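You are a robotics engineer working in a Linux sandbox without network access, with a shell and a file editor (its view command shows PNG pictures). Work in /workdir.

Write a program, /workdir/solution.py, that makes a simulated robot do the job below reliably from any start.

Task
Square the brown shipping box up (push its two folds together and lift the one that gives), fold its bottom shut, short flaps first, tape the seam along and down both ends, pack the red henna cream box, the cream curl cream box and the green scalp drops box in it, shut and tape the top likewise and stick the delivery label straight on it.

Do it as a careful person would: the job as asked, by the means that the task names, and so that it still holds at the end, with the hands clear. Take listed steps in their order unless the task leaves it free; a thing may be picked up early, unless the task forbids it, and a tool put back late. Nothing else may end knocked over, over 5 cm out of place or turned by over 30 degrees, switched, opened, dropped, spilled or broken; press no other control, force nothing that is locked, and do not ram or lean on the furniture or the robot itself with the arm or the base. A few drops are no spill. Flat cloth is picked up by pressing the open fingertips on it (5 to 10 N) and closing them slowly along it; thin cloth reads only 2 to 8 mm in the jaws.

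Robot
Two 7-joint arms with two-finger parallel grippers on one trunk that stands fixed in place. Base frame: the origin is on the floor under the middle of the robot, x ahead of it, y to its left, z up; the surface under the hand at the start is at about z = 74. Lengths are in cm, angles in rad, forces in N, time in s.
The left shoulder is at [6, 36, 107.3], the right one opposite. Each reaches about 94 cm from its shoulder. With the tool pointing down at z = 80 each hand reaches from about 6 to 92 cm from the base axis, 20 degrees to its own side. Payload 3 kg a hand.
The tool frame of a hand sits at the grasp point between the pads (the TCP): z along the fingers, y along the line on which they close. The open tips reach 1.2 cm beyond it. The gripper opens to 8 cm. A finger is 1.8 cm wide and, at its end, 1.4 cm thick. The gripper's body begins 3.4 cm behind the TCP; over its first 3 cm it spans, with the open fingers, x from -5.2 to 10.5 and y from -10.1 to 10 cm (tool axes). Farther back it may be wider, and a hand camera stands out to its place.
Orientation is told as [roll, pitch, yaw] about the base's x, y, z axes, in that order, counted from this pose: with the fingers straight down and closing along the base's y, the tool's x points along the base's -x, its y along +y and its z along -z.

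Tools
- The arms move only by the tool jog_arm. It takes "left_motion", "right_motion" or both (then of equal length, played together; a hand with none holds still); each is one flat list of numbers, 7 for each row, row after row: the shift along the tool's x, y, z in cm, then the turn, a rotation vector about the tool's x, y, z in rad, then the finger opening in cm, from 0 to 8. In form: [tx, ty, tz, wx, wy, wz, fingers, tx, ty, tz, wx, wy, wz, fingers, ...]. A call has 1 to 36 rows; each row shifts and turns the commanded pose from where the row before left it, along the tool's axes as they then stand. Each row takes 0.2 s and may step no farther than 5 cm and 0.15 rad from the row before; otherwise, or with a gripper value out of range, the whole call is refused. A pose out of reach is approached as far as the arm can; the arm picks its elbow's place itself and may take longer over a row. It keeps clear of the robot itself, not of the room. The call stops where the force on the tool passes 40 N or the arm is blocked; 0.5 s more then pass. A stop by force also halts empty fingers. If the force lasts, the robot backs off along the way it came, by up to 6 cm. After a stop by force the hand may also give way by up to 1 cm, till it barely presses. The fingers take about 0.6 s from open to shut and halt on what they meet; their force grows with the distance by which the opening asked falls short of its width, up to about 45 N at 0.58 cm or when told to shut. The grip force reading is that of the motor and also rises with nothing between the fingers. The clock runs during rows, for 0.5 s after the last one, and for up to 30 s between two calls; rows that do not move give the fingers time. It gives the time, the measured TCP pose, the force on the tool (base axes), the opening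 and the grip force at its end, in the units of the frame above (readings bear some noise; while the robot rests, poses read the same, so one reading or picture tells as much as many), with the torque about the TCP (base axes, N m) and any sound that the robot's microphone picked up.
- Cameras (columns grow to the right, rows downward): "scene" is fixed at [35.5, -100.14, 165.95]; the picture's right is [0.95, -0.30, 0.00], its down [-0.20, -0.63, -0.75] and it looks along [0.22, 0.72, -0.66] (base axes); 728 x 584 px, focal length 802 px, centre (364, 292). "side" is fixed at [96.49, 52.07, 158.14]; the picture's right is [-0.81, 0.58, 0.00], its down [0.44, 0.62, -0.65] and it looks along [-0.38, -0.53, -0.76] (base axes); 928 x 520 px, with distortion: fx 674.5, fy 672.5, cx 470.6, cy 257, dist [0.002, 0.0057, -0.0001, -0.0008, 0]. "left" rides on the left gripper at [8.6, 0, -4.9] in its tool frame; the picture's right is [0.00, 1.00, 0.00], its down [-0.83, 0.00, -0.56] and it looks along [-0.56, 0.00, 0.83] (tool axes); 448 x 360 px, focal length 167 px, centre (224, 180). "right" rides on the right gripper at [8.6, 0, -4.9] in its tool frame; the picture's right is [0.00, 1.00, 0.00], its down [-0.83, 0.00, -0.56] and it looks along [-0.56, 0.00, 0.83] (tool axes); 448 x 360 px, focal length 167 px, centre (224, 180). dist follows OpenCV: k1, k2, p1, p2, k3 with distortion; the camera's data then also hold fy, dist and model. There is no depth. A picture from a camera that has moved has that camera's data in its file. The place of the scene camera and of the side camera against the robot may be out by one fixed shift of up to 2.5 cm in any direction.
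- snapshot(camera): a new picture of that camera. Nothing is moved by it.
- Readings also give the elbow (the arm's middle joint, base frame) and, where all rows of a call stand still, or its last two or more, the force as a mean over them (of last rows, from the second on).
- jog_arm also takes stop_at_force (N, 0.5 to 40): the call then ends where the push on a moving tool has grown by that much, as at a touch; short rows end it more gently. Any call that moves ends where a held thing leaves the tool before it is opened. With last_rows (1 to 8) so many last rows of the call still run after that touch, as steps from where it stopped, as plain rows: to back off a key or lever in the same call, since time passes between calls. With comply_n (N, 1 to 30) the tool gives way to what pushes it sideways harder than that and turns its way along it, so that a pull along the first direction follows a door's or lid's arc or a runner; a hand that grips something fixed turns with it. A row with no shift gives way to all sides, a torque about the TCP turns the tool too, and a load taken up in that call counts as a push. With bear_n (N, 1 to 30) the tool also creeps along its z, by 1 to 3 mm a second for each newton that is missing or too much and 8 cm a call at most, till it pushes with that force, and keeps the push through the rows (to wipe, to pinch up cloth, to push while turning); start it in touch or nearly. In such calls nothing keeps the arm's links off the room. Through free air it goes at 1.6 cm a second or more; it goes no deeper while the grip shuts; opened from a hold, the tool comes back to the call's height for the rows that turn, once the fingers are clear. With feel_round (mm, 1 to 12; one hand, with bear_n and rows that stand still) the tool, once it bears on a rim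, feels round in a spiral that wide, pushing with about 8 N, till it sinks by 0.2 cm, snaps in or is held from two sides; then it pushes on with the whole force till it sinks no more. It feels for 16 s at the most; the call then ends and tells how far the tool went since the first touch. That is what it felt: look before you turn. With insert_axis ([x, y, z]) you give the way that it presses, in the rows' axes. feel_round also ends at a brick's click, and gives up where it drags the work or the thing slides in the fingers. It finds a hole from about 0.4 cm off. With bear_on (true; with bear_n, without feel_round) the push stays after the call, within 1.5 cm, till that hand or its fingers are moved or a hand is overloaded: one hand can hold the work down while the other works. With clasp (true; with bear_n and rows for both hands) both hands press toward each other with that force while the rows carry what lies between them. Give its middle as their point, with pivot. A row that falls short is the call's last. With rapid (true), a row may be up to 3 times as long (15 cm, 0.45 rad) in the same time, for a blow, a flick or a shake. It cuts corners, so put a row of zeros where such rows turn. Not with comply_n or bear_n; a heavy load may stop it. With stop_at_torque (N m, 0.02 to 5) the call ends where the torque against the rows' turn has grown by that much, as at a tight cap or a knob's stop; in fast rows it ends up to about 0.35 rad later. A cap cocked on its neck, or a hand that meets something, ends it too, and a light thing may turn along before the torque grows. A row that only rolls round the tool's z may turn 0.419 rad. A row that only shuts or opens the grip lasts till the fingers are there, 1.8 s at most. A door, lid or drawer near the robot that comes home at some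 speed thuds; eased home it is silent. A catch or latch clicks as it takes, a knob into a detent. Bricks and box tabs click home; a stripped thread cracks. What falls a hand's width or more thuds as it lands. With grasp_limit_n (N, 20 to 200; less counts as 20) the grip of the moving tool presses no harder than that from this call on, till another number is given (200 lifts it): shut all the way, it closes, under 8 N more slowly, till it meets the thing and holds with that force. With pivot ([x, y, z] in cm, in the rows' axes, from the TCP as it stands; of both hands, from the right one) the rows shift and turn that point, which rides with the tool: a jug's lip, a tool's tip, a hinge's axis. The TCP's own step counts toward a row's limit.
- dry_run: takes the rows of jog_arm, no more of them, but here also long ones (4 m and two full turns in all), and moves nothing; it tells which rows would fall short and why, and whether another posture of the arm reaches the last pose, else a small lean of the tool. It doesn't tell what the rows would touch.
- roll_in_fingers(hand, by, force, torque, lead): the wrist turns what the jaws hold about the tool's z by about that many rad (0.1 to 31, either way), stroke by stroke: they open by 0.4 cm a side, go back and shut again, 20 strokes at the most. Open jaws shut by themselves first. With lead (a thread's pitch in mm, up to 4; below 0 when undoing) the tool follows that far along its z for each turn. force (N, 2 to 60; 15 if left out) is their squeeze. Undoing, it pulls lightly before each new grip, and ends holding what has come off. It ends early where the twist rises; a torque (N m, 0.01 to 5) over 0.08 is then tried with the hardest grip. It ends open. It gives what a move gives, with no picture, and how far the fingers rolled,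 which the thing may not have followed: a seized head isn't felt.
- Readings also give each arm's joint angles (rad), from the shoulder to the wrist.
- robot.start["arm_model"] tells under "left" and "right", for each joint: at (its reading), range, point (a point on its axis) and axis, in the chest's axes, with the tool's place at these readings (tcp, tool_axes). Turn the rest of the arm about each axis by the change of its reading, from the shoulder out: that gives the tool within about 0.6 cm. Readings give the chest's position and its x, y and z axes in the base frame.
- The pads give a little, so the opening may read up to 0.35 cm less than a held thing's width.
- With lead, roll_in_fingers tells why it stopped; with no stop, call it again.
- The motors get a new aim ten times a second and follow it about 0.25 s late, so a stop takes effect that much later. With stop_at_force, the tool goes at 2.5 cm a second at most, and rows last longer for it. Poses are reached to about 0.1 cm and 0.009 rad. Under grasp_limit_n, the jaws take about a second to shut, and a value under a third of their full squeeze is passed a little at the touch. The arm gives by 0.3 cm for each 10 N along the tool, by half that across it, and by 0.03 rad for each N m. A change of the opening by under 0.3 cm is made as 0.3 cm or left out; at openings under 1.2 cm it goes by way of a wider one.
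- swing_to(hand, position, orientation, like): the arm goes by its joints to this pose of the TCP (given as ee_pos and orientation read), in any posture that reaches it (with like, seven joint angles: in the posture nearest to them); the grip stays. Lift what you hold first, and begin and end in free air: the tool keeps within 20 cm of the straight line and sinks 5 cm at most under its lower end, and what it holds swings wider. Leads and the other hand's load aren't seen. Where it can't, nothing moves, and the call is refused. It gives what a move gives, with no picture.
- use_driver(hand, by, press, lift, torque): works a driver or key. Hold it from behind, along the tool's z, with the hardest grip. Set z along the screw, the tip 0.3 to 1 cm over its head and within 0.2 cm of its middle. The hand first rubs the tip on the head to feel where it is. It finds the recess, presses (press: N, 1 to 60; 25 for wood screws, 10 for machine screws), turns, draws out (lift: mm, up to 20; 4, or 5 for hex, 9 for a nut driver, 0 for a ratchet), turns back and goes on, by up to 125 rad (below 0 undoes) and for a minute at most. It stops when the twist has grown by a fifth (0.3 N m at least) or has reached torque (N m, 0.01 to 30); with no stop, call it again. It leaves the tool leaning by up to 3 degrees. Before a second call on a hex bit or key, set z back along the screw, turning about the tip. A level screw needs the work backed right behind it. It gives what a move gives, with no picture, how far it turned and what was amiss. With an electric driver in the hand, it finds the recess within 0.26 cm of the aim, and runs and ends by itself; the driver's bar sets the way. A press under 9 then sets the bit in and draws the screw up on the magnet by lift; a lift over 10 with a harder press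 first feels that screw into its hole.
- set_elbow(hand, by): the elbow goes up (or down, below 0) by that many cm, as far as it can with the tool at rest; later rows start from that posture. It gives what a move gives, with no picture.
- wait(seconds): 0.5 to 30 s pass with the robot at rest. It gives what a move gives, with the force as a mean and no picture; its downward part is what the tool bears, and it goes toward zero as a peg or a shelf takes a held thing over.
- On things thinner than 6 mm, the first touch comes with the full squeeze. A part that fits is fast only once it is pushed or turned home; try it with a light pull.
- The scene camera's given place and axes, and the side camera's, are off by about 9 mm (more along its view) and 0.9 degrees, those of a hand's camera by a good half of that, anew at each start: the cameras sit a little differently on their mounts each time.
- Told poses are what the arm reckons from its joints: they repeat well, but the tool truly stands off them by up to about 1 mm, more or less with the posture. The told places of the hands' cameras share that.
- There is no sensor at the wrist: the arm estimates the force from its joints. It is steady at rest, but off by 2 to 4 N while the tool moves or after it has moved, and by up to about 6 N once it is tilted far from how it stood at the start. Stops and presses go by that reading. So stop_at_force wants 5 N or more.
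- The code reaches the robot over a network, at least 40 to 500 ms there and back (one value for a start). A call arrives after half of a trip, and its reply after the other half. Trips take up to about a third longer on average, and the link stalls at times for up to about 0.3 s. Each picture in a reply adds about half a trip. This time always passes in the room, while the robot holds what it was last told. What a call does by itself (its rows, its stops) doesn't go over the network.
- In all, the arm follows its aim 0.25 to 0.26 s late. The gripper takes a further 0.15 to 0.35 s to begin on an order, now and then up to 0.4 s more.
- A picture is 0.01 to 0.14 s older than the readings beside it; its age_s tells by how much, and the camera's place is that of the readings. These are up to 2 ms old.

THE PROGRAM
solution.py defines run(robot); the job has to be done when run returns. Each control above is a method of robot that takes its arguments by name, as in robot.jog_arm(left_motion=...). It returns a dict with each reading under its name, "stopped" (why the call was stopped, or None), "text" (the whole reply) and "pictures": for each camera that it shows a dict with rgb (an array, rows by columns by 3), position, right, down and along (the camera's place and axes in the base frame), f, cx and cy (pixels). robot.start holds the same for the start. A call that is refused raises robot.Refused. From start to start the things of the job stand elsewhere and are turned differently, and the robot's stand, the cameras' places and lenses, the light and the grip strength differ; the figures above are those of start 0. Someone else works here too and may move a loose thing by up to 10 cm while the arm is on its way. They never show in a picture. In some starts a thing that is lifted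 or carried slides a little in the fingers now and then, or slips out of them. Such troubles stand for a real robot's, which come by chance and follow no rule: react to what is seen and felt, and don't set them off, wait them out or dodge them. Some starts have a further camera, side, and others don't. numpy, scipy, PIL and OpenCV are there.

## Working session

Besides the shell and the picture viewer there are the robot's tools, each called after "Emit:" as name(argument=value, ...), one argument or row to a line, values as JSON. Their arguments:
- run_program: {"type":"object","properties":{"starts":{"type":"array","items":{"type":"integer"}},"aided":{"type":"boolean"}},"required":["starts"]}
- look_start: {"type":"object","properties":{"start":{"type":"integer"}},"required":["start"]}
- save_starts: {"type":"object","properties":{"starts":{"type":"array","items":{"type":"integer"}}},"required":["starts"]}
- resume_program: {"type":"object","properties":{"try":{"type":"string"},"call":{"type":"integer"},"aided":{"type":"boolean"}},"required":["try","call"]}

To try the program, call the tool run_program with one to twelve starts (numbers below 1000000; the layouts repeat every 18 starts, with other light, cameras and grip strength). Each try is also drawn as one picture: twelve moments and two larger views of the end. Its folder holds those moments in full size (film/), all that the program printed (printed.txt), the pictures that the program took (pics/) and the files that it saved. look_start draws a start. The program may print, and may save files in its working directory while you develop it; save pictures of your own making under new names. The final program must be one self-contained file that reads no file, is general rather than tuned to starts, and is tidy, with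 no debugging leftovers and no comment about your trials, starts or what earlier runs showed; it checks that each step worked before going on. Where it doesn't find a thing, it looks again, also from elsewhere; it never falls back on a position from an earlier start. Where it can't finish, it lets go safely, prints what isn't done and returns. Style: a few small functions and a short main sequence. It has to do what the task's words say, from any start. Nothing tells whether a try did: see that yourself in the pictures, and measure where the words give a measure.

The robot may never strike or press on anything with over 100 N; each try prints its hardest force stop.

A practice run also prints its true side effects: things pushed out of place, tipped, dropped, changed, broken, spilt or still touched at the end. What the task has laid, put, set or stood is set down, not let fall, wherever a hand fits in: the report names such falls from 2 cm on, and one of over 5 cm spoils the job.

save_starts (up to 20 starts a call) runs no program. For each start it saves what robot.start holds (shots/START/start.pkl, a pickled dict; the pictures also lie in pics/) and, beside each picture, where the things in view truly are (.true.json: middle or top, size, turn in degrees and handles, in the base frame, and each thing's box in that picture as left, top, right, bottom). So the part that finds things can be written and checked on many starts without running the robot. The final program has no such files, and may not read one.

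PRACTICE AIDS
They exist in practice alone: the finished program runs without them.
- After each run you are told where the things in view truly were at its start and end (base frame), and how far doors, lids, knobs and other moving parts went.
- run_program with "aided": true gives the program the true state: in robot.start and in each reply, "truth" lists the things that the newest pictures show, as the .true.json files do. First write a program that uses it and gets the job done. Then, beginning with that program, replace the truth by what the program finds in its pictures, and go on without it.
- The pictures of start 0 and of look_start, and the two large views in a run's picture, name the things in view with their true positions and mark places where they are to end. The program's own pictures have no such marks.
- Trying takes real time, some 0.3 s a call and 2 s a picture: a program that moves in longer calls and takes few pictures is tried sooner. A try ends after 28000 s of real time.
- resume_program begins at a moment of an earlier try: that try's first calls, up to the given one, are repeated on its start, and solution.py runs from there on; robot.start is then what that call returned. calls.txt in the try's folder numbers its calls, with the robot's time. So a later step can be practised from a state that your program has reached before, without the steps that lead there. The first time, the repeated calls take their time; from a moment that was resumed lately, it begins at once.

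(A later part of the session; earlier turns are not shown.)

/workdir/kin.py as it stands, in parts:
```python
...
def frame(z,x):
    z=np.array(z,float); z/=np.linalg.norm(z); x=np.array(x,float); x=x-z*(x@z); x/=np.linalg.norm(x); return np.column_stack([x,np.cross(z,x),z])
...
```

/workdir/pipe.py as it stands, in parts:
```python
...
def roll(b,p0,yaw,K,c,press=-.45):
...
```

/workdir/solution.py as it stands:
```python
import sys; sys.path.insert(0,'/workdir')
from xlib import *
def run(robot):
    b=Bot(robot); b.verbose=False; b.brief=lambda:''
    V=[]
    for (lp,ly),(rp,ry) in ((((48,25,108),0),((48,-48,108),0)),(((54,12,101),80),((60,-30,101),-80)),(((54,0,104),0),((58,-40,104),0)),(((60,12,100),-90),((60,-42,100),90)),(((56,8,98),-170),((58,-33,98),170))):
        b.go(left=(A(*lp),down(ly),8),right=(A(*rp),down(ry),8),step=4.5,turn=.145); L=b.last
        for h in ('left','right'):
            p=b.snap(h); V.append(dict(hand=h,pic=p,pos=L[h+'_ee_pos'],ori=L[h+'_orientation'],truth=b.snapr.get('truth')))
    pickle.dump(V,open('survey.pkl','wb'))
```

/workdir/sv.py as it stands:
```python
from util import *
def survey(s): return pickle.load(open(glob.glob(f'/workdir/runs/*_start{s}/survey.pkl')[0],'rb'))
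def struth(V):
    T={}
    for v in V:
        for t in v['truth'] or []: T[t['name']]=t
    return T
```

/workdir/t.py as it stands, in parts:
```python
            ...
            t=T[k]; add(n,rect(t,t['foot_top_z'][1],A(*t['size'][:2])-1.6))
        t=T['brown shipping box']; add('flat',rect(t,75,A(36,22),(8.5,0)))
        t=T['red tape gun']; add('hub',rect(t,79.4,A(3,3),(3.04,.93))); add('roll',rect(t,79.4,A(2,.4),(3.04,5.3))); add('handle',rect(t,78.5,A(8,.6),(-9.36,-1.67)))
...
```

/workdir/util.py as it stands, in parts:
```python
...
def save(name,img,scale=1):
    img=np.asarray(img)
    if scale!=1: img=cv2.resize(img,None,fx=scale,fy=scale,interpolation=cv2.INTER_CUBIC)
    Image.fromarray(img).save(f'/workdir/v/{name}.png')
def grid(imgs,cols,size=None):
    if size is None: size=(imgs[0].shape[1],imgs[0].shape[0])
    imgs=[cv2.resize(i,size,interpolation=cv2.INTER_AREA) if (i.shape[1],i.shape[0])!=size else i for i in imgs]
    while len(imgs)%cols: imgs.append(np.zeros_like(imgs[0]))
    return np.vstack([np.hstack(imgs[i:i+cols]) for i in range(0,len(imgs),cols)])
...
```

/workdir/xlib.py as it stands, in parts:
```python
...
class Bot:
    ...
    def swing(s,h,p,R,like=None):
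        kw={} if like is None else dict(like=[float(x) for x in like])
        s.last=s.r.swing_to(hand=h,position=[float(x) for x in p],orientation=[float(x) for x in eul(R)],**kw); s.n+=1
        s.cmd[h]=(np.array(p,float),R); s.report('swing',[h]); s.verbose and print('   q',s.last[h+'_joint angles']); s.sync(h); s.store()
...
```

View /workdir/v/a.png

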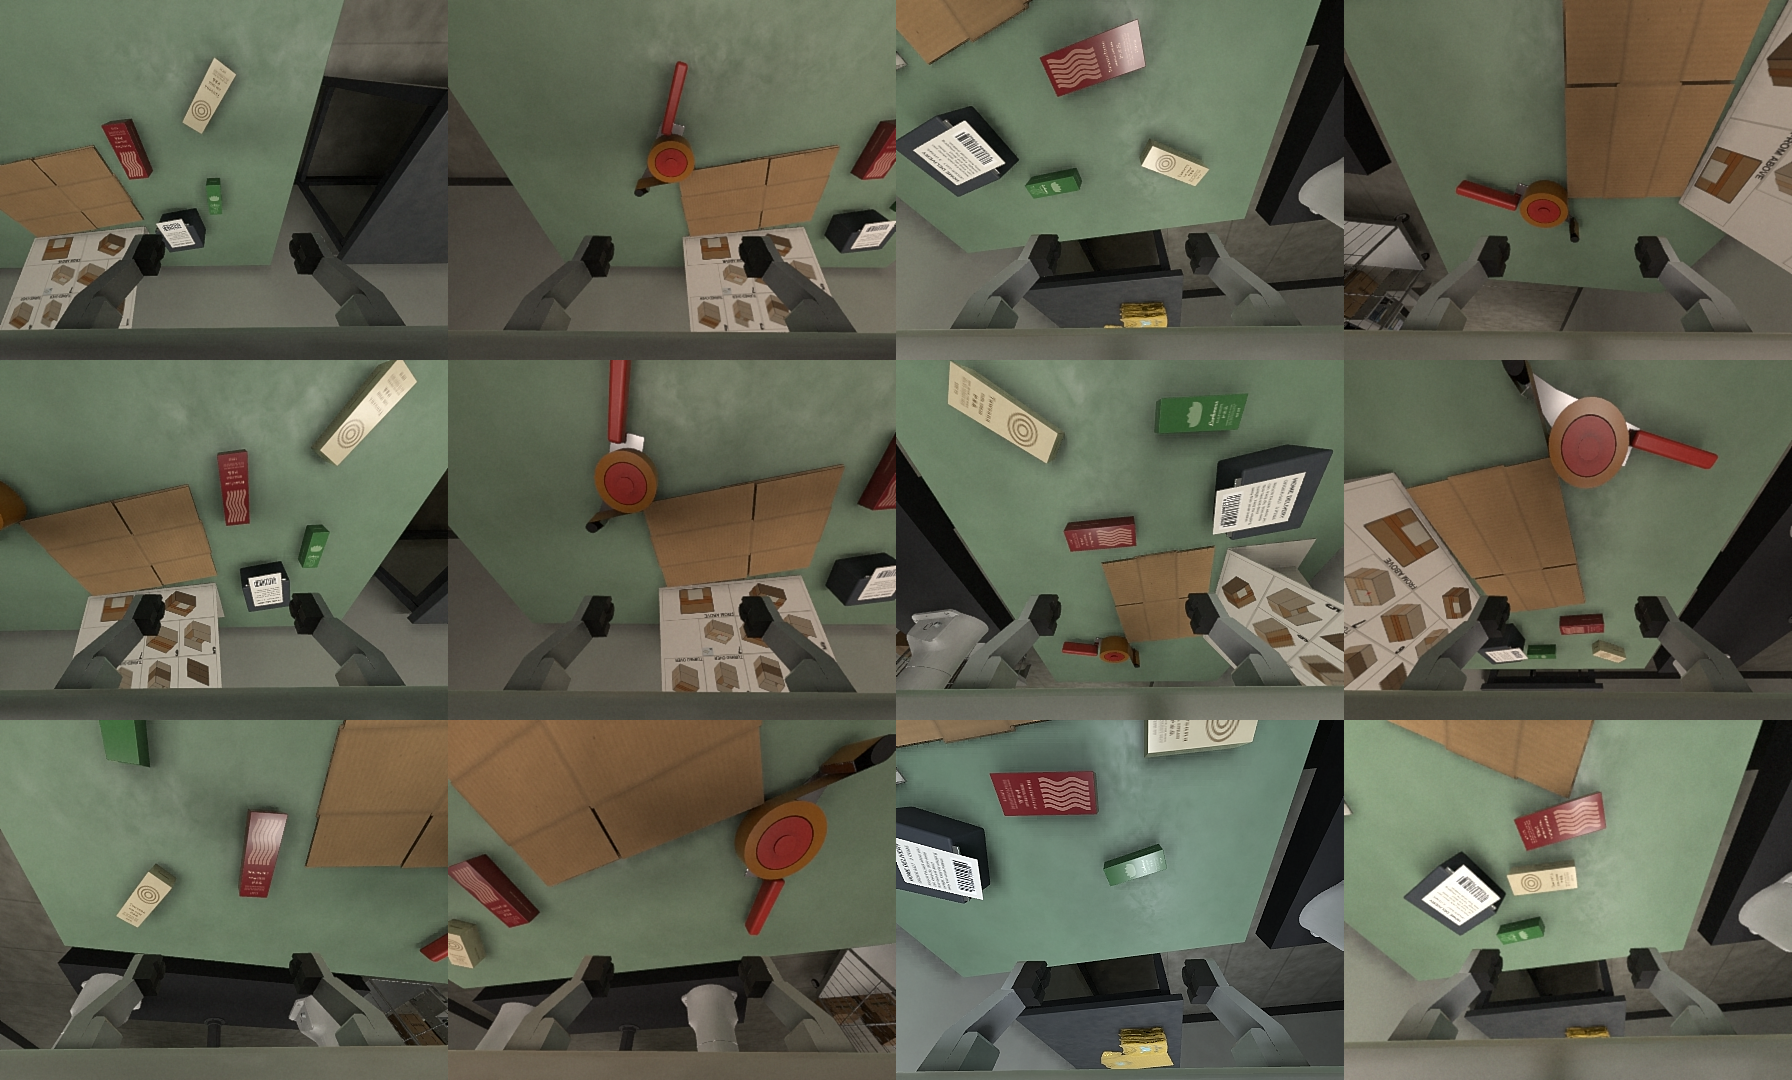

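```bash
cd /workdir && cat >> sv.py <<'E'
def flat_truth(T):
    a,b=[np.array(T['brown shipping box %s wall'%k]['centre'][:2]) for k in ('left','back')]; d=(b-a)/np.linalg.norm(b-a)
    return np.r_[a+12*d,np.degrees(np.arctan2(d[1],d[0]))]
E
sed -i "s/t=T\['brown shipping box'\]; add('flat',rect(t,75,A(36,22),(8.5,0)))/f=flat_truth(T); add('flat',rect(dict(centre=f,yaw=f[2]),75,A(36,22)))/" t.py && python3 t.py
```

```text
18 L -0.16,-0.19,4.96 01,01,05 R -0.17,-0.19,4.73
19 L -0.19,-0.12,4.92 00,00,03 R -0.19,-0.12,4.86
20 L -0.14,-0.21,4.84 00,00,02 R -0.09,-0.22,4.67
21 L -0.11,-0.29,4.90 00,01,0.06 R -0.11,-0.30,4.60
22 L -0.07,-0.26,4.87 00,00,04 R -0.09,-0.22,4.66
23 L -0.22,-0.09,5.05 01,01,02 R -0.20,-0.12,4.82
24 L -0.18,-0.17,4.95 00,00,05 R -0.14,-0.20,4.67
25 L -0.13,-0.20,5.05 01,01,0.05 R -0.11,-0.21,4.77
26 L -0.14,-0.21,4.96 00,00,02 R -0.15,-0.23,4.78
red  17363  0.28,0.48,0.61,0.97,1.19  03,0.06,0.11,0.17,0.20  -1.25,-0.92,-0.41,-0.11,0.22
cream  14776  0.17,0.20,0.22,0.23,0.25  05,03,00,03,0.09  0.11,0.20,0.32,0.43,0.60
green  12155  -0.38,-0.34,-0.21,01,0.07  -0.39,-0.36,-0.24,-0.05,0.07  -0.30,-0.20,-0.08,0.18,0.39
label  7025  0.13,0.15,0.17,0.18,0.18  0.12,0.13,0.14,0.16,0.18  00,0.23,0.42,0.53,0.62
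flat  18576  0.35,0.36,0.37,0.38,0.39  -0.19,-0.18,-0.17,-0.15,-0.14  -0.50,-0.36,-0.22,-0.07,02
hub  6428  0.68,1.13,1.28,1.34,1.45  04,00,02,0.08,0.15  -1.35,-1.11,-1.00,-0.88,-0.36
roll  8333  0.31,0.51,0.60,0.70,1.16  -0.81,-0.73,-0.62,-0.32,0.05  -1.03,-0.57,-0.36,-0.24,0.23
handle  6799  05,0.83,1.17,1.29,1.33  05,02,02,0.08,0.12  -1.16,-1.04,-0.88,-0.54,-0.07
table  4910  02,01,01,03,0.37  -0.16,02,00,02,04  -0.23,04,03,0.10,0.25
```

View /workdir/v/a.png

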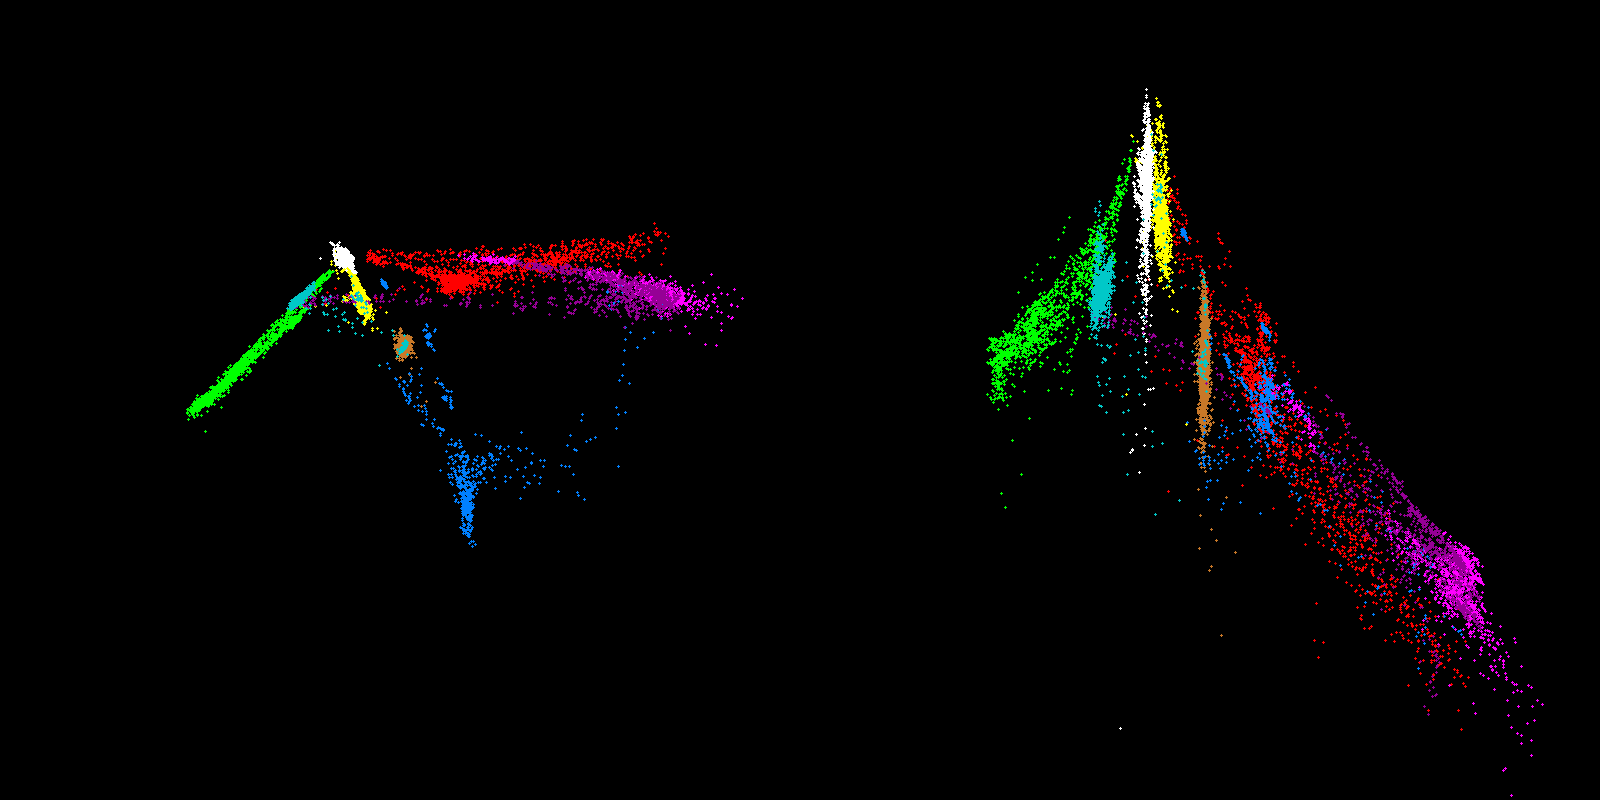

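```bash
cd /workdir && mkdir -p src
cat > src/a_base.py <<'E'
"""Squares up a shipping box, tapes its bottom, packs three cartons, tapes its top and labels it.

Lengths are in cm, angles in degrees, forces in N. Things are found with the two hand cameras.
"""
import itertools
import re

import cv2
import numpy as np
from scipy.ndimage import distance_transform_edt, map_coordinates
from scipy.optimize import least_squares
from scipy.spatial.transform import Rotation

HANDS = ("left", "right")
SIDE = {"left": 1, "right": -1}
SHOULDER = {"left": (6, 36), "right": (6, -36)}
TABLE = 74.0
CAMERA = (8.6, 0, -4.9)                 # in the tool frame
END, WALL = 12.2, 8.68                  # from the middle of the box to its end walls and long walls
FLAP, HEIGHT = 8.4, 10.25
CARTONS = {"green": (11.0, 3.8, 3.6), "cream": (13.0, 4.6, 3.8), "red": (14.0, 5.2, 3.6)}


class Trouble(Exception):
    """A step did not work."""


# ---------------------------------------------------------------- geometry

def vec(*values):
    return np.array(values, float)


def rot(rotvec):
    return Rotation.from_rotvec(rotvec).as_matrix()


def rx(angle):
    return rot([np.radians(angle), 0, 0])


def ry(angle):
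    return rot([0, np.radians(angle), 0])


def rz(angle):
    return rot([0, 0, np.radians(angle)])


def down(yaw=0):
    """Tool axes with the fingers down. At yaw 0 they close along y and the camera looks toward +x."""
    return rz(yaw) @ np.diag([-1., 1, -1])


def wrap(angle, around=0, period=360):
    return (angle - around + period / 2) % period - period / 2 + around


def block(xs, ys, zs):
    return np.array(list(itertools.product(xs, ys, zs)), float)


class Frame:
    """A level frame. Calling it turns a tool pose given in it into a waypoint."""

    def __init__(self, x, y, yaw, z=0.):
        self.origin, self.yaw, self.axes = vec(x, y, z), yaw, rz(yaw)

    def __call__(self, x, y, z, axes=None, gap=None):
        return self.world(vec(x, y, z)), None if axes is None else self.axes @ axes, gap

    def tip(self, point, axes, part, gap=None):
        """The waypoint that brings a part of the tool to a point."""
        return self(*(vec(*point) - axes @ vec(*part)), axes, gap)

    def world(self, points):
        return self.origin + np.asarray(points) @ self.axes.T

    def local(self, points):
        return (np.asarray(points) - self.origin) @ self.axes
E
cat > src/c_vision.py <<'E'


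# ---------------------------------------------------------------- vision

# Ranges of log(red / green), log(blue / green) and log(green), all relative to the table's colour.
COLOURS = {"table": ((-.08, .08), (-.12, .09), (-1.2, 1)), "card": ((.25, .5), (-.42, -.08), (-2, 1)),
           "red": ((.33, 9), (-.07, 1), (-2, 1)), "cream": ((.16, .29), (-.08, .075), (-.1, 2)),
           "green": ((-9, -.1), (-9, 0), (-1.2, 1)), "white": ((.1, .22), (.085, .25), (.1, 2)),
           "tape": ((.33, 1), (-2, -.42), (-2, 1))}
CLEAR_ROWS = 228                        # the fingers hide the picture below this row
CELL, CORNER = .5, vec(15, -95)         # the map of the table
GRID = np.stack(np.meshgrid(*[c + CELL * np.arange(n) for c, n in zip(CORNER, (190, 320))], indexing="ij"), -1)


def table_colour(pictures):
    pixels = np.vstack([p["rgb"][:CLEAR_ROWS:3, ::3].reshape(-1, 3) for p in pictures]) + 4.
    greenish = (pixels[:, 1] > 1.02 * pixels[:, 0]) & (pixels[:, 1] > pixels[:, 2]) & (pixels[:, 1] > 50)
    return np.median(pixels[greenish], 0)


class View:
    """A hand camera's picture. mount is the camera's error of place and axes, shared by its views."""

    def __init__(self, hand, picture, table, mount):
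        self.hand, self.mount = hand, mount
        self.place = vec(*picture["position"])
        self.axes = Rotation.from_matrix(np.c_[picture["right"], picture["down"], picture["along"]]).as_matrix()
        self.focal, self.centre = vec(picture["f"], picture.get("fy", picture["f"])), vec(picture["cx"], picture["cy"])
        image = picture["rgb"].astype(np.float32)
        if picture.get("dist") is not None:
            image = cv2.undistort(image, np.r_[np.c_[np.diag(self.focal), self.centre], [[0, 0, 1]]], vec(*picture["dist"]))
        self.rgb = (cv2.GaussianBlur(image, (0, 0), .7) + 4) / table.astype(np.float32)

    def mask(self, colour):
        red, green, blue = np.log(self.rgb).transpose(2, 0, 1)
        tests = zip((red - green, blue - green, green), COLOURS[colour])
        return np.all([(low < value) & (value < high) for value, (low, high) in tests], 0).astype(np.float32)

    def contrast(self, colour):
        """A picture in which a thing of that colour is brighter than what lies round it."""
        warmth = self.rgb[..., 0] - self.rgb[..., 1]
        return {"green": -warmth, "white": self.rgb[..., 2] - .3}.get(colour, warmth)

    def project(self, points, mount=None):
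        mount = self.mount if mount is None else mount
        local = ((points - self.place) @ self.axes - mount[:3]) @ rot(np.radians(mount[3:]))
        return self.centre - .5 + self.focal * local[..., :2] / np.maximum(local[..., 2:], .5)

    def shows(self, pixels):
        return (pixels > 3).all(-1) & (pixels[..., 0] < self.rgb.shape[1] - 4) & (pixels[..., 1] < CLEAR_ROWS)


def sample(image, pixels):
    return map_coordinates(image, [pixels[..., 1], pixels[..., 0]], order=1, mode="nearest")


def share(views, colour, points):
    """For each point, the share of the views of it that show the colour there, and their number."""
    hits, count = np.zeros((2, *points.shape[:-1]))
    for view in views:
        pixels = view.project(points)
        seen = view.shows(pixels)
        hits += seen * sample(view.mask(colour), pixels)
        count += seen
    return hits / np.maximum(count, 1), count


def level(z):
    return np.dstack([GRID, np.full(GRID.shape[:2], z)])


def search(views, layers, yaws):
    """The best place and yaw on the table for a pattern of (colour, height, weight of x and y) layers."""
    maps = [share(views, colour, level(z))[0].astype(np.float32) for colour, z, _ in layers]
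    offsets = np.stack(np.meshgrid(*[CELL * np.arange(-56, 57)] * 2, indexing="ij"), -1)
    best = (-np.inf,)
    for yaw in yaws:
        kernels = [weight(*np.moveaxis(offsets @ rz(yaw)[:2, :2], -1, 0)).astype(np.float32) for _, _, weight in layers]
        score = sum(cv2.filter2D(m, -1, k / k[k > 0].sum(), borderType=cv2.BORDER_CONSTANT) for m, k in zip(maps, kernels))
        cell = np.unravel_index(score.argmax(), score.shape)
        best = max(best, (score[cell] / len(layers), *GRID[cell], yaw))
    return vec(*best[1:]), best[0]


def patch(length, width, centre=(0, 0), rim=2.5):
    """A weight that is 1 on a rectangle and negative round it."""
    def weight(x, y):
        outside = np.maximum(abs(x - centre[0]) - length / 2, abs(y - centre[1]) - width / 2)
        return np.where(outside < 0, 1, -.5 * (outside < rim))
    return weight


def outline(view, parts, skip):
    """Points along the silhouette of convex parts: corner numbers, the share between them, and the normals."""
    pixels, first = view.project(np.vstack(parts)), np.cumsum([0] + [len(part) for part in parts])
    hulls = [a + cv2.convexHull(pixels[a:b].astype(np.float32), returnPoints=False)[:, 0] for a, b in zip(first, first[1:])]
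    rows = []
    for hull in hulls:
        for i, j in zip(hull, np.roll(hull, -1)):
            length = np.linalg.norm(pixels[j] - pixels[i])
            if 1 < length < 2000 and not (i in skip and j in skip):
                normal = (pixels[j] - pixels[i])[::-1] * (1, -1) / length
                rows += [(i, j, t, *normal) for t in np.linspace(0, 1, 3 + int(min(length / 5, 60)))[1:-1]]
    rows = np.reshape(rows, (-1, 5))
    at = view.project(between(parts, rows))
    keep = view.shows(at)
    for hull in hulls:
        corners, edges = pixels[hull], pixels[np.roll(hull, -1)] - pixels[hull]
        offsets = (at + .3 * rows[:, 3:])[:, None] - corners
        keep &= (offsets[..., 0] * edges[:, 1] - offsets[..., 1] * edges[:, 0] > 0).any(1)
    return rows[keep]


def between(parts, rows):
    corners = np.vstack(parts)
    return corners[rows[:, 0].astype(int)] * (1 - rows[:, 2:3]) + corners[rows[:, 1].astype(int)] * rows[:, 2:3]


def find_edges(view, colour, parts, skip, reach):
    """Looks across the silhouette for the thing's edge. Gives the rows with one, its pixels, and the rows' number."""
    rows = outline(view, parts, skip)
    at, steps = view.project(between(parts, rows)), np.arange(-reach - 1.5, reach + 1.6, .5)
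    profile = sample(view.contrast(colour), at[:, None] + steps[:, None] * rows[:, None, 3:])
    drop = profile[:, :-6] - profile[:, 6:]
    inner, each = (drop - .5 * abs(profile[:, 6:]))[:, 1:-1], np.arange(len(rows))
    peak = inner.argmax(1) + 1
    before, top, after = (drop[each, peak + k] for k in (-1, 0, 1))
    found = (inner.max(1) > .025) & (2 * top > before + after)
    shift = steps[peak + 3] + .5 * np.clip((after - before) / np.maximum(4 * top - 2 * before - 2 * after, 1e-6), -2, 2)
    return rows[found], (at + shift[:, None] * rows[:, 3:])[found], len(rows)


def fit(views, models, guesses, reaches=(9, 5, 3, 2), calibrate=False):
    """Fits models (colour, shape function, corners to skip) to their edges in the views.

    Gives their parameters and the share of each outline that lies on an edge. With calibrate
    the cameras' mounts are fitted too.
    """
    cuts = np.cumsum([len(guess) for guess in guesses])
    mounts = {view.hand: view.mount for view in views}
    start = np.concatenate([*guesses, *(mounts.values() if calibrate else ())])

    def errors(values):
        *poses, rest = np.split(values, cuts)
        trial = dict(zip(mounts, rest.reshape(-1, 6)))
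        shapes = [shape(pose) for (_, shape, _), pose in zip(models, poses)]
        return [((view.project(between(shapes[n], rows), trial.get(view.hand)) - pixels) * rows[:, 3:]).sum(1)
                for n, view, rows, pixels, _ in edges]

    values = start
    for reach in reaches:
        poses = np.split(values, cuts)[:-1]
        edges = [(n, view, *find_edges(view, colour, shape(poses[n]), skip, reach))
                 for n, (colour, shape, skip) in enumerate(models) for view in views]
        values = least_squares(lambda v: np.concatenate([*errors(v), .03 * (v - start), v[cuts[-1]:]]), values,
                               loss="cauchy", f_scale=reach / 4, max_nfev=12, diff_step=None).x
        for mount, new in zip(mounts.values(), values[cuts[-1]:].reshape(-1, 6)):
            mount[:] = new
    good, total = np.zeros((2, len(models)))
    for (n, *_, count), error in zip(edges, errors(values)):
        good[n] += (abs(error) < 1.5).sum()
        total[n] += count
    return np.split(values, cuts)[:-1], good / np.maximum(total, 25)


# ---------------------------------------------------------------- the things

def rigid(colour, *parts):
    return colour, lambda pose: [Frame(*pose, TABLE).world(part) for part in parts], ()


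def disc(x, y, radius, zs):
    return np.array([rz(a) @ vec(radius, 0, z) + (x, y, 0) for a in range(0, 360, 15) for z in zs])


def carton_block(name):
    length, width, height = CARTONS[name]
    return block((-length / 2, length / 2), (-width / 2, width / 2), (0, height))


# The flat box has x toward the fold that gives and y toward its top flaps. The gun's origin is where it is
# gripped, with x toward its roller. The label has x toward the end that lies on the feeder.
ROLL, HANDLE = disc(8.4, 2.6, 5.3, (.6, 5.3)), block((-10, 2), (-.9, .9), (1.4, 4.4))
MODELS = {name: rigid(name, carton_block(name)) for name in CARTONS}
MODELS["flat"] = rigid("card", block((-20.5, 3.5), (-13.6, 13.6), (0, .35)), block((-3.5, 20.5), (-13.6, 13.6), (1.05, 1.4)),
                       block((-20.5, -3.5), (-13.15, 13.15), (.45, .8)) + block((0, 0), (0, 0), (0, 0)),
                       block((3.5, 20.5), (-13.15, 13.15), (.3, .65)))
MODELS["label"] = rigid("white", block((-5.7, 5.7), (-3.8, 3.8), (7.5,)))
MODELS["gun"] = rigid("red", ROLL, HANDLE)
PATTERNS = {name: ([(name, TABLE + size[2], patch(*size[:2]))], range(-90, 90, 10)) for name, size in CARTONS.items()}
PATTERNS["flat"] = [("card", TABLE + 1, patch(41, 27.2))], range(-180, 0, 4)
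PATTERNS["label"] = [("white", TABLE + 7.5, patch(11.4, 7.6, rim=2))], range(-90, 90, 10)
PATTERNS["gun"] = [("red", TABLE + 4.4, patch(11, 2.4, (-4.5, 0), 2)), ("red", TABLE + 5.5, patch(6, 6, (8.4, 2.6), 2)),
                   ("tape", TABLE + 4.5, lambda x, y: 1. * (abs(np.hypot(x - 8.4, y - 2.6) - 4.6) < 1))], range(-180, 180, 8)
E
cat > t.py <<'E'
import time,sys
from sv import *
exec(open('src/a_base.py').read()+open('src/c_vision.py').read())
def tr(T):
    o={'flat':flat_truth(T)}
    for n,k in (('red','red henna cream box'),('cream','cream curl cream box'),('green','green scalp drops box'),('label','delivery label')): o[n]=vec(*T[k]['centre'][:2],T[k]['yaw']+90)
    g=T['red tape gun']; o['gun']=vec(*(vec(*g['centre'])+rz(g['yaw'])@vec(-5.36,-1.67,0))[:2],g['yaw']); return o
f=lambda v:','.join('%5.2f'%x for x in v)
def views(s):
    V=survey(s); M={h:np.zeros(6) for h in HANDS}; tb={h:table_colour([v['pic'] for v in V if v['hand']==h]) for h in HANDS}
    return [View(v['hand'],v['pic'],tb[v['hand']],M[v['hand']]) for v in V],M,tr(struth(V))
def overlay(W,models,poses,sc=2):
    ims=[]
    for v in W:
        im=cv2.resize((np.clip(v.rgb*.5,0,1)*255).astype('u1'),None,fx=sc,fy=sc,interpolation=cv2.INTER_CUBIC)
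        for (c,sh,sk),p in zip(models,poses):
            P=sh(p)
            for q in v.project(between(P,outline(v,P,sk))): cv2.circle(im,tuple(int(x) for x in (q+.5)*sc),1,(0,0,255),-1)
        ims.append(im)
    return ims
if __name__=='__main__':
  for s in range(18,27):
    W,M,T=views(s); t0=time.time(); N=list(MODELS); G=[];S=[]
    for n in N:
        g,sc=search(W,*PATTERNS[n]); S.append(sc)
        if n=='flat': g[2]=wrap(g[2],T[n][2],180)
        G.append(g)
    t1=time.time(); P,Q=fit(W,[MODELS[n] for n in N],G,calibrate=True)
    print(s,'t %.1f %.1f'%(t1-t0,time.time()-t1),'L',f(M['left']),'R',f(M['right']))
    print('   ',' '.join('%s s%.2f q%.2f %s |'%(n[:2],sc,q,','.join('%.1f'%x for x in (*(p-T[n])[:2],wrap(p[2]-T[n][2],0,180)))) for n,sc,q,p in zip(N,S,Q,P)))
    if s==20: save('a',grid(overlay(W,[MODELS[n] for n in N],P)[4:8],2))
E
python3 t.py
```

```text
18 t 1.0 1.7 L -0.31,-0.02, 0.61,-0.37, 0.22,-0.08 R  0.30, 0.09, 1.16,-0.11, 0.35, 0.63
    gr s0.49 q0.84 0.0,0.2,0.1 | cr s0.77 q0.72 -0.0,-0.0,-0.3 | re s0.77 q0.79 -0.1,0.0,-0.8 | fl s0.95 q0.81 -0.3,-0.0,-0.1 | la s0.88 q0.97 -0.0,0.0,-0.8 | gu s0.68 q0.87 0.4,0.0,0.1 |
19 t 1.0 1.9 L  0.36,-0.08,-0.01, 0.60,-0.04, 0.55 R  0.13,-0.24, 0.23,-0.48,-0.33, 0.20
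    gr s0.57 q0.97 0.0,0.1,-0.4 | cr s0.82 q0.92 -0.0,0.1,0.5 | re s0.75 q0.92 0.0,0.0,-0.6 | fl s0.96 q0.84 -0.1,-0.0,-0.2 | la s0.79 q1.00 0.1,0.0,0.3 | gu s0.68 q0.86 0.6,-0.1,0.6 |
20 t 1.0 1.8 L -0.07, 0.01,-0.61,-0.00,-0.10, 0.47 R -0.17,-0.39,-0.49,-0.23,-0.38,-0.16
    gr s0.65 q0.99 0.1,-0.0,0.1 | cr s0.78 q0.88 -0.0,0.0,-0.3 | re s0.72 q0.88 0.0,-0.0,-0.2 | fl s0.95 q0.78 0.1,-0.1,-0.4 | la s0.89 q1.00 0.1,-0.1,-0.1 | gu s0.66 q0.75 0.8,-0.2,-0.7 |
21 t 1.0 1.8 L -0.06,-0.01, 0.37, 0.56,-0.12,-0.45 R -0.19,-0.04, 0.49, 0.04,-0.25, 0.56
    gr s0.62 q0.93 0.0,0.2,0.5 | cr s0.78 q0.80 0.0,0.0,0.3 | re s0.84 q0.69 0.1,0.0,0.1 | fl s0.96 q0.71 -0.0,-0.0,0.1 | la s0.80 q0.99 0.1,0.2,0.5 | gu s0.55 q0.85 0.6,-0.0,0.6 |
22 t 1.0 1.7 L -0.43,-0.28, 0.26, 0.07, 0.42,-0.54 R -0.10, 1.03, 0.85, 0.29, 0.25,-0.30
    gr s0.59 q0.91 -0.0,-0.0,0.6 | cr s0.87 q0.93 -0.0,0.0,0.3 | re s0.78 q0.93 0.1,0.1,0.1 | fl s0.95 q0.78 0.0,0.0,0.0 | la s0.86 q1.00 -0.1,0.0,0.2 | gu s0.66 q0.86 0.7,0.3,0.7 |
23 t 1.0 1.8 L  0.07, 0.66, 1.26, 0.38,-0.04,-0.33 R  0.62,-0.14,-0.62, 0.47,-0.12,-0.06
    gr s0.48 q0.89 0.2,0.1,-0.7 | cr s0.76 q0.94 0.1,-0.0,-0.3 | re s0.72 q0.73 0.0,0.1,0.0 | fl s0.94 q0.84 -0.1,-0.0,-0.4 | la s0.87 q1.00 -0.2,0.0,-1.0 | gu s0.52 q0.82 0.4,0.2,0.7 |
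24 t 1.0 2.0 L -0.47, 0.34,-0.84, 0.03,-0.31, 0.31 R -0.46,-0.07,-0.14,-0.60, 0.54, 0.44
    gr s0.42 q0.81 -0.0,0.1,0.9 | cr s0.79 q0.77 -0.0,-0.0,-0.1 | re s0.64 q0.90 0.1,-0.1,0.2 | fl s0.92 q0.84 -0.1,-0.2,0.1 | la s0.81 q0.90 -0.1,0.0,0.2 | gu s0.67 q0.87 0.6,0.3,0.8 |
25 t 1.0 1.9 L -0.05, 0.20,-0.53,-0.12, 1.15,-0.05 R  0.24,-0.28,-0.62, 0.00, 0.46, 0.05
    gr s0.56 q1.00 -0.1,0.1,1.0 | cr s0.78 q0.92 -0.0,0.1,0.0 | re s0.75 q0.78 0.1,0.1,0.0 | fl s0.93 q0.80 -0.1,-0.2,-0.0 | la s0.82 q1.00 -0.1,0.1,0.5 | gu s0.58 q0.76 0.5,0.4,0.1 |
26 t 1.0 1.6 L -0.68, 0.19,-0.57, 0.19, 0.14, 0.63 R -0.27, 0.17,-0.19, 0.16,-0.30,-0.44
    gr s0.46 q0.86 0.1,0.0,0.5 | cr s0.77 q0.94 0.0,0.0,-0.6 | re s0.78 q0.83 0.2,0.1,-0.6 | fl s0.95 q0.82 0.0,0.1,-0.1 | la s0.85 q0.95 0.2,0.0,-0.7 | gu s0.68 q0.88 0.5,0.3,0.1 |
```

```bash
cd /workdir && cp t.py vt.py && cat > t.py <<'E'
from vt import *
D=[]
for s in range(18,27):
    W,M,T=views(s); N=[n for n in MODELS if n!='gun']
    fit(W,[MODELS[n] for n in N],[T[n] for n in N],calibrate=True); D.append((W,T))
def mk(T): 
    def shape(p):
        hb=np.vstack([block((p[5],p[6]),(p[7]-p[8],p[7]+p[8]),(p[9]+.5,p[10]-.5)),block((p[5]+.5,p[6]),(p[7]-p[8]+.5,p[7]+p[8]-.5),(p[9],p[10]))])
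        return [Frame(*T['gun'],TABLE).world(x) for x in (disc(p[0],p[1],p[2],p[3:5]),hb)]
    return ('red',shape,())
R=[]
for W,T in D:
    P,Q=fit(W,[mk(T)],[vec(8.4,2.6,5.3,.6,5.3,-10,2,0,1,1.3,4.5)],reaches=(5,3,2,2)); print(f(P[0]),Q.round(2)); R.append(P[0])
p=np.median(R,0); print(f(p))
ims=[]
for k,j in ((2,7),(2,9),(4,3),(4,7),(7,3),(7,5)):
    W,T=D[k]; v=W[j]; im=overlay([v],[mk(T)],[p],4)[0]; c=(v.project(vec(*T['gun'][:2],77)+rz(T['gun'][2])@vec(5,0,0))*4).astype(int)
    ims.append(cv2.getRectSubPix(im,(640,480),tuple(map(float,c))))
save('a',grid(ims,3))
E
python3 t.py
```

```text
 8.85, 2.63, 5.26, 0.44, 5.70,-9.65, 2.58, 0.16, 0.88, 1.06, 5.00 [0.82]
 8.89, 2.69, 5.31, 0.69, 5.71,-9.90, 2.55, 0.00, 0.95, 1.09, 5.01 [0.91]
 9.13, 2.53, 5.45, 0.68, 5.39,-9.82, 2.92,-0.06, 1.03, 1.06, 4.72 [0.85]
 8.98, 2.63, 5.33, 0.57, 5.64,-9.62, 2.83,-0.24, 0.89, 0.66, 4.72 [0.88]
 9.13, 2.73, 5.38, 0.63, 5.41,-9.62, 3.11, 0.01, 0.85, 0.90, 4.94 [0.93]
 8.75, 2.71, 5.26, 0.47, 5.48,-10.05, 2.61,-0.06, 1.03, 1.06, 4.69 [0.85]
 8.85, 2.63, 5.33, 0.66, 5.63,-9.96, 2.74,-0.05, 0.89, 1.07, 5.05 [0.92]
 8.92, 2.65, 5.41, 0.72, 5.46,-9.97, 2.82,-0.06, 0.91, 0.76, 4.79 [0.91]
 8.96, 2.79, 5.28, 0.39, 5.62,-9.84, 2.81, 0.10, 1.02, 0.99, 4.70 [0.91]
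 8.92, 2.65, 5.33, 0.63, 5.62,-9.84, 2.81,-0.05, 0.91, 1.06, 4.79
```

View /workdir/v/a.png

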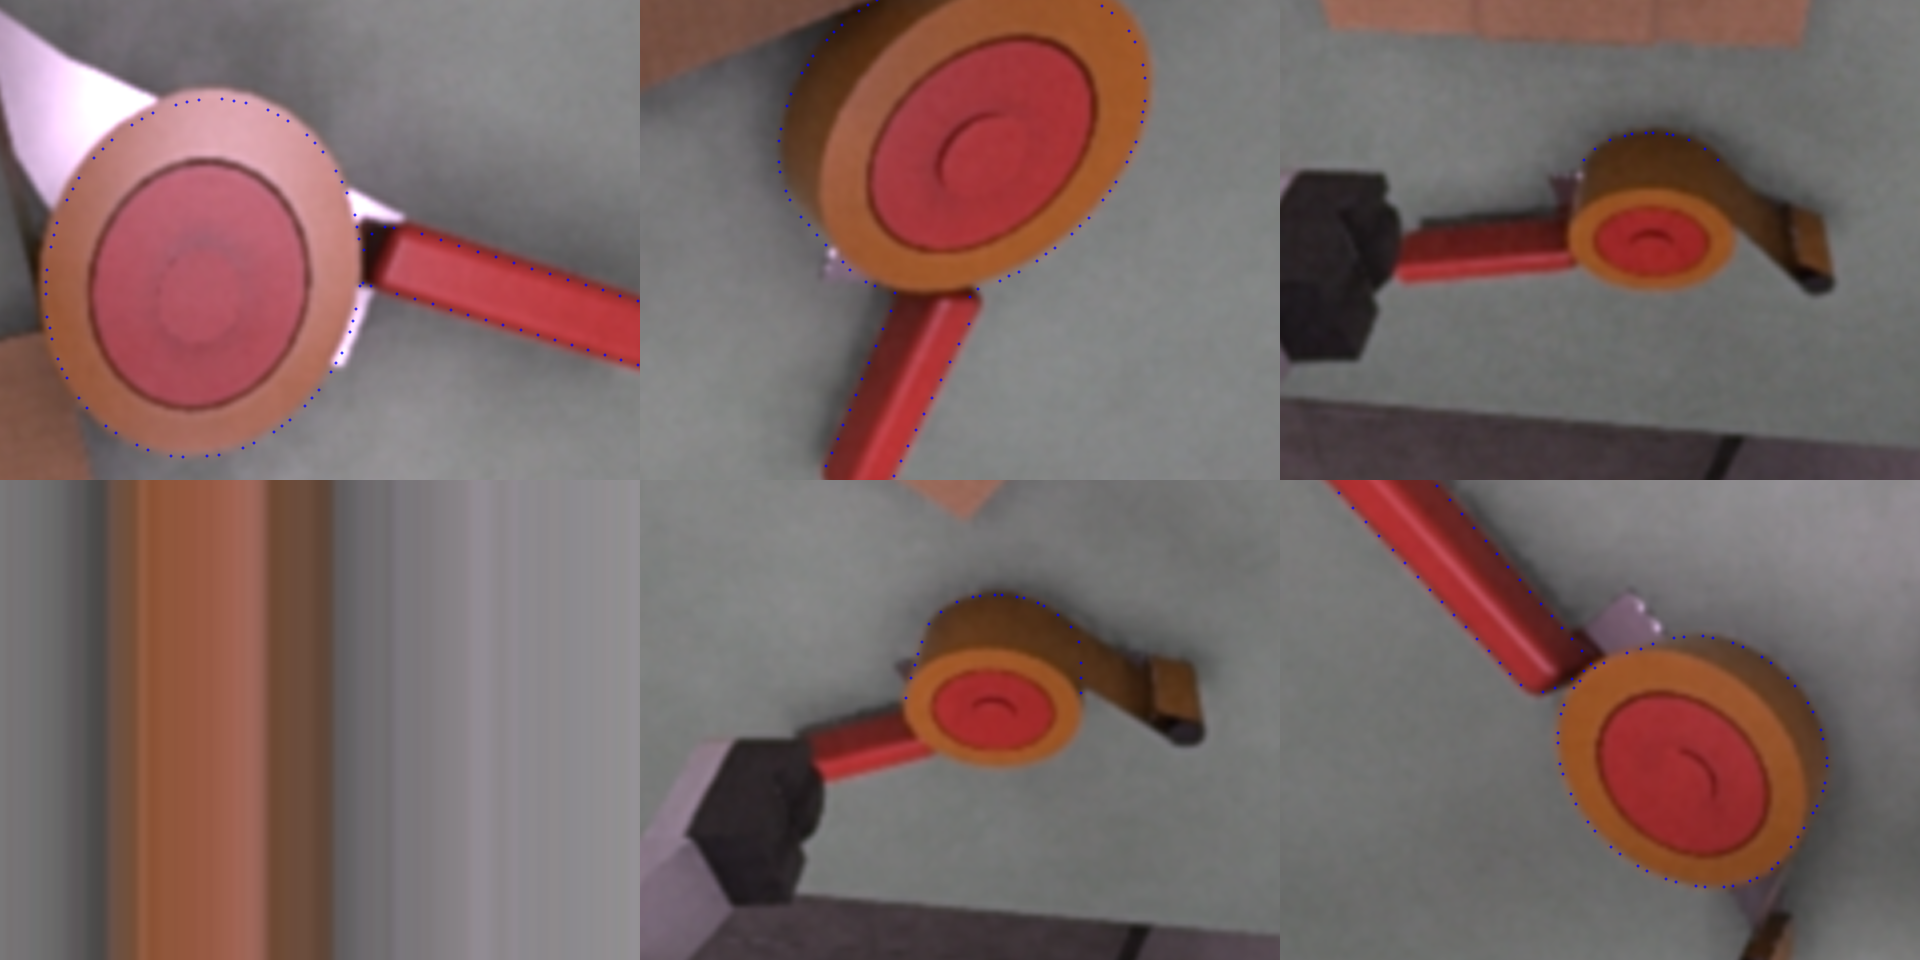

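```bash
cd /workdir && cat runs/042_start5/printed.txt | cut -c1-210 | head -48; tail -n +3 runs/042_start5/solution.py; cat runs/013_start5/printed.txt | cut -c1-230; cat dry.py
```

```text
resumed state at call 150
#161  |l 56.9,-16.6,78.9 e 0.3,-0.3,0.9 a1 F 1,-1,0 g4.5 the left forearm leant on something, up to 39 N hardest press of base, trunk or arm so far: 39 N stopped in row 14 (left hand): the arm was blocked (fore
#162  |l 57.0,-16.6,78.9 e 0,0,0 a0 F 1,-1,1 g5.5 the left forearm leant on something, up to 11 N hardest press of base, trunk or arm so far: 39 N 
#163  |l 54.5,-15.6,98.2 e 0.1,0,-0.1 a0 F -1,-1,0 g5.5 the left forearm leant on something, up to 7 N hardest press of base, trunk or arm so far: 39 N 
[([41.7, 13.4, 75.8], -53.0, 0, '-20.2,21.8,-8.5'), ([57.9, -14.2, 76.6], 165.0, 7, '2.9,-0.3,-7.7'), ([51.5, -12.0, 76.5], 164.0, 0, '-3.8,0.1,-7.8')]
#165  |l 39.6,11.9,82.8 e 0.1,0.1,0 a0 F -1,-1,2 g7.2 hardest press of base, trunk or arm so far: 39 N || W=87.7 bb=90 fb=90 lb=90 rb=90 B 52.9,-21.5,79.2 y163 t90
#167  |l 39.7,11.9,82.8 e 0.1,0.1,0 a0 F -0,-1,2 g7.2 hardest press of base, trunk or arm so far: 39 N || W=87.7 lb=90 rb=90 B 52.9,-21.5,79.2 y163 t90
#169  |l 39.6,11.9,76.8 e 0,0.1,0 a0 F -1,-1,1 g7.2 hardest press of base, trunk or arm so far: 39 N 
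#170  |l 39.6,11.9,76.8 e 0,0.1,0 a0 F -1,-2,1 g5.0 hardest press of base, trunk or arm so far: 39 N 
#171 wait hardest press of base, trunk or arm so far: 39 N 
#172  |l 39.7,11.8,97.9 e 0.1,0,0.1 a0 F -2,-2,-2 g5.0 hardest press of base, trunk or arm so far: 39 N 
#173  |l 54.5,-15.7,90.2 e 0.1,0,-0.1 a0 F -2,-1,-1 g5.0 hardest press of base, trunk or arm so far: 39 N 
#175  |l 54.5,-15.6,81.2 e 0,0.1,-0.1 a0 F -0,-1,-1 g5.0 hardest press of base, trunk or arm so far: 39 N 
#176  |l 54.5,-15.6,81.2 e 0,0.1,-0.1 a0 F -1,-1,1 g6.2 hardest press of base, trunk or arm so far: 39 N 
#177  |l 54.5,-15.6,98.2 e 0.1,0,-0.1 a0 F -0,0,2 g6.2 hardest press of base, trunk or arm so far: 39 N 
[([55.4, -13.2, 80.1], -14.0, 4, '0.3,0,-4.2'), ([57.9, -14.2, 76.6], 165.0, 7, '2.9,-0.3,-7.7'), ([51.8, -12.1, 76.5], 164.0, 11, '-3.5,0,-7.8')]
178
#179  |l 36.0,-10.4,90.0 e 0.1,-0.1,0 a0 F 1,-3,-0 g8.0 |r 74.4,-15.9,90.0 e 0,0,0 a0 F 0,0,-2 g8.0 hardest press of base, trunk or arm so far: 39 N || W=87.7 bb=90 fb=90 lb=90 rb=90 B 52.9,-21.5,79.2 y163 t90
#180  |l 43.6,-12.6,82.0 e 0.1,-0.1,0.3 a0 F -1,-1,6 g8.0 |r 66.9,-13.7,81.9 e 0,0.1,0.2 a0 F 0,2,5 g8.0 hardest press of base, trunk or arm so far: 39 N || W=87.7 bb=90 fb=90 lb=90 lt=121 rb=90 rt=119 B 53.0,-
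#181  |l 43.7,-12.5,81.8 e 0.2,0,0.1 a0 F 3,-0,1 g2.4 |r 66.7,-13.7,81.7 e -0.2,0.1,0 a1 F -2,-0,0 g2.7 hardest press of base, trunk or arm so far: 39 N stopped in row 6 (left hand): the held thing left the too
#182  |l 43.6,-12.4,81.8 e 0.2,0,0.1 a0 F 6,-1,2 g2.4 |r 66.8,-13.7,81.6 e -0.1,0,-0.1 a0 F -5,2,-0 g2.7 hardest press of base, trunk or arm so far: 39 N || W=87.7 bb=90 fb=90 lb=90 lt=148 rb=90 rt=147 B 52.9,-
#183 wait hardest press of base, trunk or arm so far: 39 N 
#184  |l 40.3,-11.5,96.7 e 0,0,0 a0 F -0,-2,1 g8.0 |r 70.0,-14.7,96.7 e 0,0,-0.1 a0 F 2,-0,-0 g8.0 hardest press of base, trunk or arm so far: 39 N || W=87.7 bb=90 fb=90 lb=90 lt=88 rb=90 rt=88 B 52.9,-21.6,79.
[ 55.2  -13.2   84.25] -17.0
#185  |l 58.9,-1.2,91.8 e 0,0,0.1 a0 F 0,-2,3 g8.0 |r 51.4,-25.3,91.6 e -0.1,0,-0.1 a0 F -2,0,1 g8.0 hardest press of base, trunk or arm so far: 39 N 
#186  |l 56.4,-9.3,86.3 e -0.1,-0.3,1.0 a0 F -2,1,7 g8.0 |r 54.0,-17.3,86.2 e 0.1,0.2,0.9 a0 F -2,2,5 g8.0 hardest press of base, trunk or arm so far: 39 N stopped in row 15 (right hand): F passed its limit at 
force stop
from pipe import *
from util import truth
def run(robot):
    b=Bot(robot); b.verbose=False
    T=truth(5); T['red henna cream box'].update(centre=[41.7,13.4,75.8],yaw=-53)
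    B=mkB((55.15,-13.1,84.3),-16)
    pack(b,B,T,1); print(b.n); b.verbose=True
    shorts(b,B); B=BF(b,-16); print(B.c,B.yaw); b.verbose=False
    longs(b,B); print(b.n,b.brief())
    turn(b,B,(55,-15),30); home(b,'left','right')
    B=BF(b,30); print(b.n,B.c,B.yaw,b.brief())
resumed state at call 21
#22  |l 48.1,14.0,102.0 e 0.1,0,0 a0 F -1,-2,1 g5.0 |r 55.0,-40.0,108.0 e 0,0,0 a0 F 1,2,-2 g5.0  || W=81 fb=-3 lb=30 B 61.1,-10.8,74.3 y-96 t1
{'name': 'brown shipping box back bottom flap', 'centre': [51.8, -12.4, 91.8], 'handles': [[47.9, -15.9, 91.9]], 'moves': 'turns', 'axis': [-0.11, -0.99, 0.0], 'pivot': [56.1, -12.9, 91.6], 'now': -1.3, 'shut_open': [90.0, 0.0]}
#23 swing |l 40.0,-5.0,104.0 e 0,0,0 a0 F 0,-2,2 g5.0  || W=81 fb=-3 lb=30 B 61.1,-10.8,74.3 y-96 t1
   q [1.082, -0.096, 0.003, 2.491, -1.759, 0.92, 0.777]
#24  |l 49.7,-12.2,91.9 e 0.1,-0.1,0.1 a0 F 0,-3,2 g5.0  || W=81 fb=-3 lb=30 B 61.1,-10.8,74.3 y-96 t1
#25  |l 49.7,-12.3,91.8 e 0,-0.1,0 a0 F -1,-2,1 g0.3  || W=80 fb=-3 lb=30 B 61.0,-10.8,74.5 y-96 t2
#26 wait  || W=80 fb=-3 lb=30 B 61.0,-10.8,74.5 y-96 t2
#28  |l 46.9,-11.1,106.0 e -0.1,-0.1,0 a1 F 0,-1,2 g0.3  || W=79 bb=-4 fb=-4 lb=30 B 44.3,-8.1,85.2 y-90 t41
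#30  |l 47.0,-11.0,106.0 e 0,0,0 a0 F -1,0,1 g0.3  || W=76 bb=-8 fb=-6 lb=30 B 31.0,-7.1,92.0 y-90 t82
{'name': 'brown shipping box', 'centre': [31.0, -7.1, 92.0], 'size': [24.0, 10.1, 0.4], 'yaw': -90.0, 'tilt': 82, 'foot_top_z': [86.8, 97.2]}
#32 wait  || W=76 bb=-8 fb=-5 lb=30 B 31.1,-7.1,92.0 y-90 t81
from boxlib import *
class Dry:
    """kinematic stand-in for Bot: tracks the waypoints with local IK and reports joint margins"""
    def __init__(s,ql=None,qr=None):
        s.q={'left':np.array(ql if ql is not None else ARM['left'].q0),'right':np.array(qr if qr is not None else ARM['right'].q0)}
        s.cmd={h:ARM[h].fk(s.q[h])[:2] for h in s.q}; s.mem={}; s.n=0; s.worst={}
    def go(s,left=None,right=None,**kw):
        s.n+=1
        for h,w in (('left',left),('right',right)):
            if w is None: continue
            for x in (w if isinstance(w,list) else [w]):
                p=s.cmd[h][0] if x[0] is None else np.array(x[0],float); R=s.cmd[h][1] if len(x)<2 or x[1] is None else x[1]
                ms,s.q[h]=track(h,s.q[h],[(p,R)],False); s.cmd[h]=(p,R)
                if ms[0]<s.worst.get(h,(9,))[0]: s.worst[h]=(round(float(ms[0]),2),s.n,fm(p,0),fm(s.q[h],1))
        pts={}
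        for h in s.q:
            p,R,P,W=ARM[h].fk(s.q[h]); K=[P[1],P[3],P[5],p-R[:,2]*21,p-R[:,2]*12]
            pts[h]=np.vstack([np.linspace(K[i],K[i+1],8) for i in range(4)])
        d=np.linalg.norm(pts['left'][:,None]-pts['right'][None],axis=2).min()
        if d<s.worst.get('d',(99,))[0]: s.worst['d']=(round(float(d),1),s.n)
    def rep(s,t): print(t,s.worst); s.worst={}
    def wait(s,*a): pass
    def snap(s,*a): pass
    def rel(s,h,*d): return (s.cmd[h][0]+np.array(d,float),)
```

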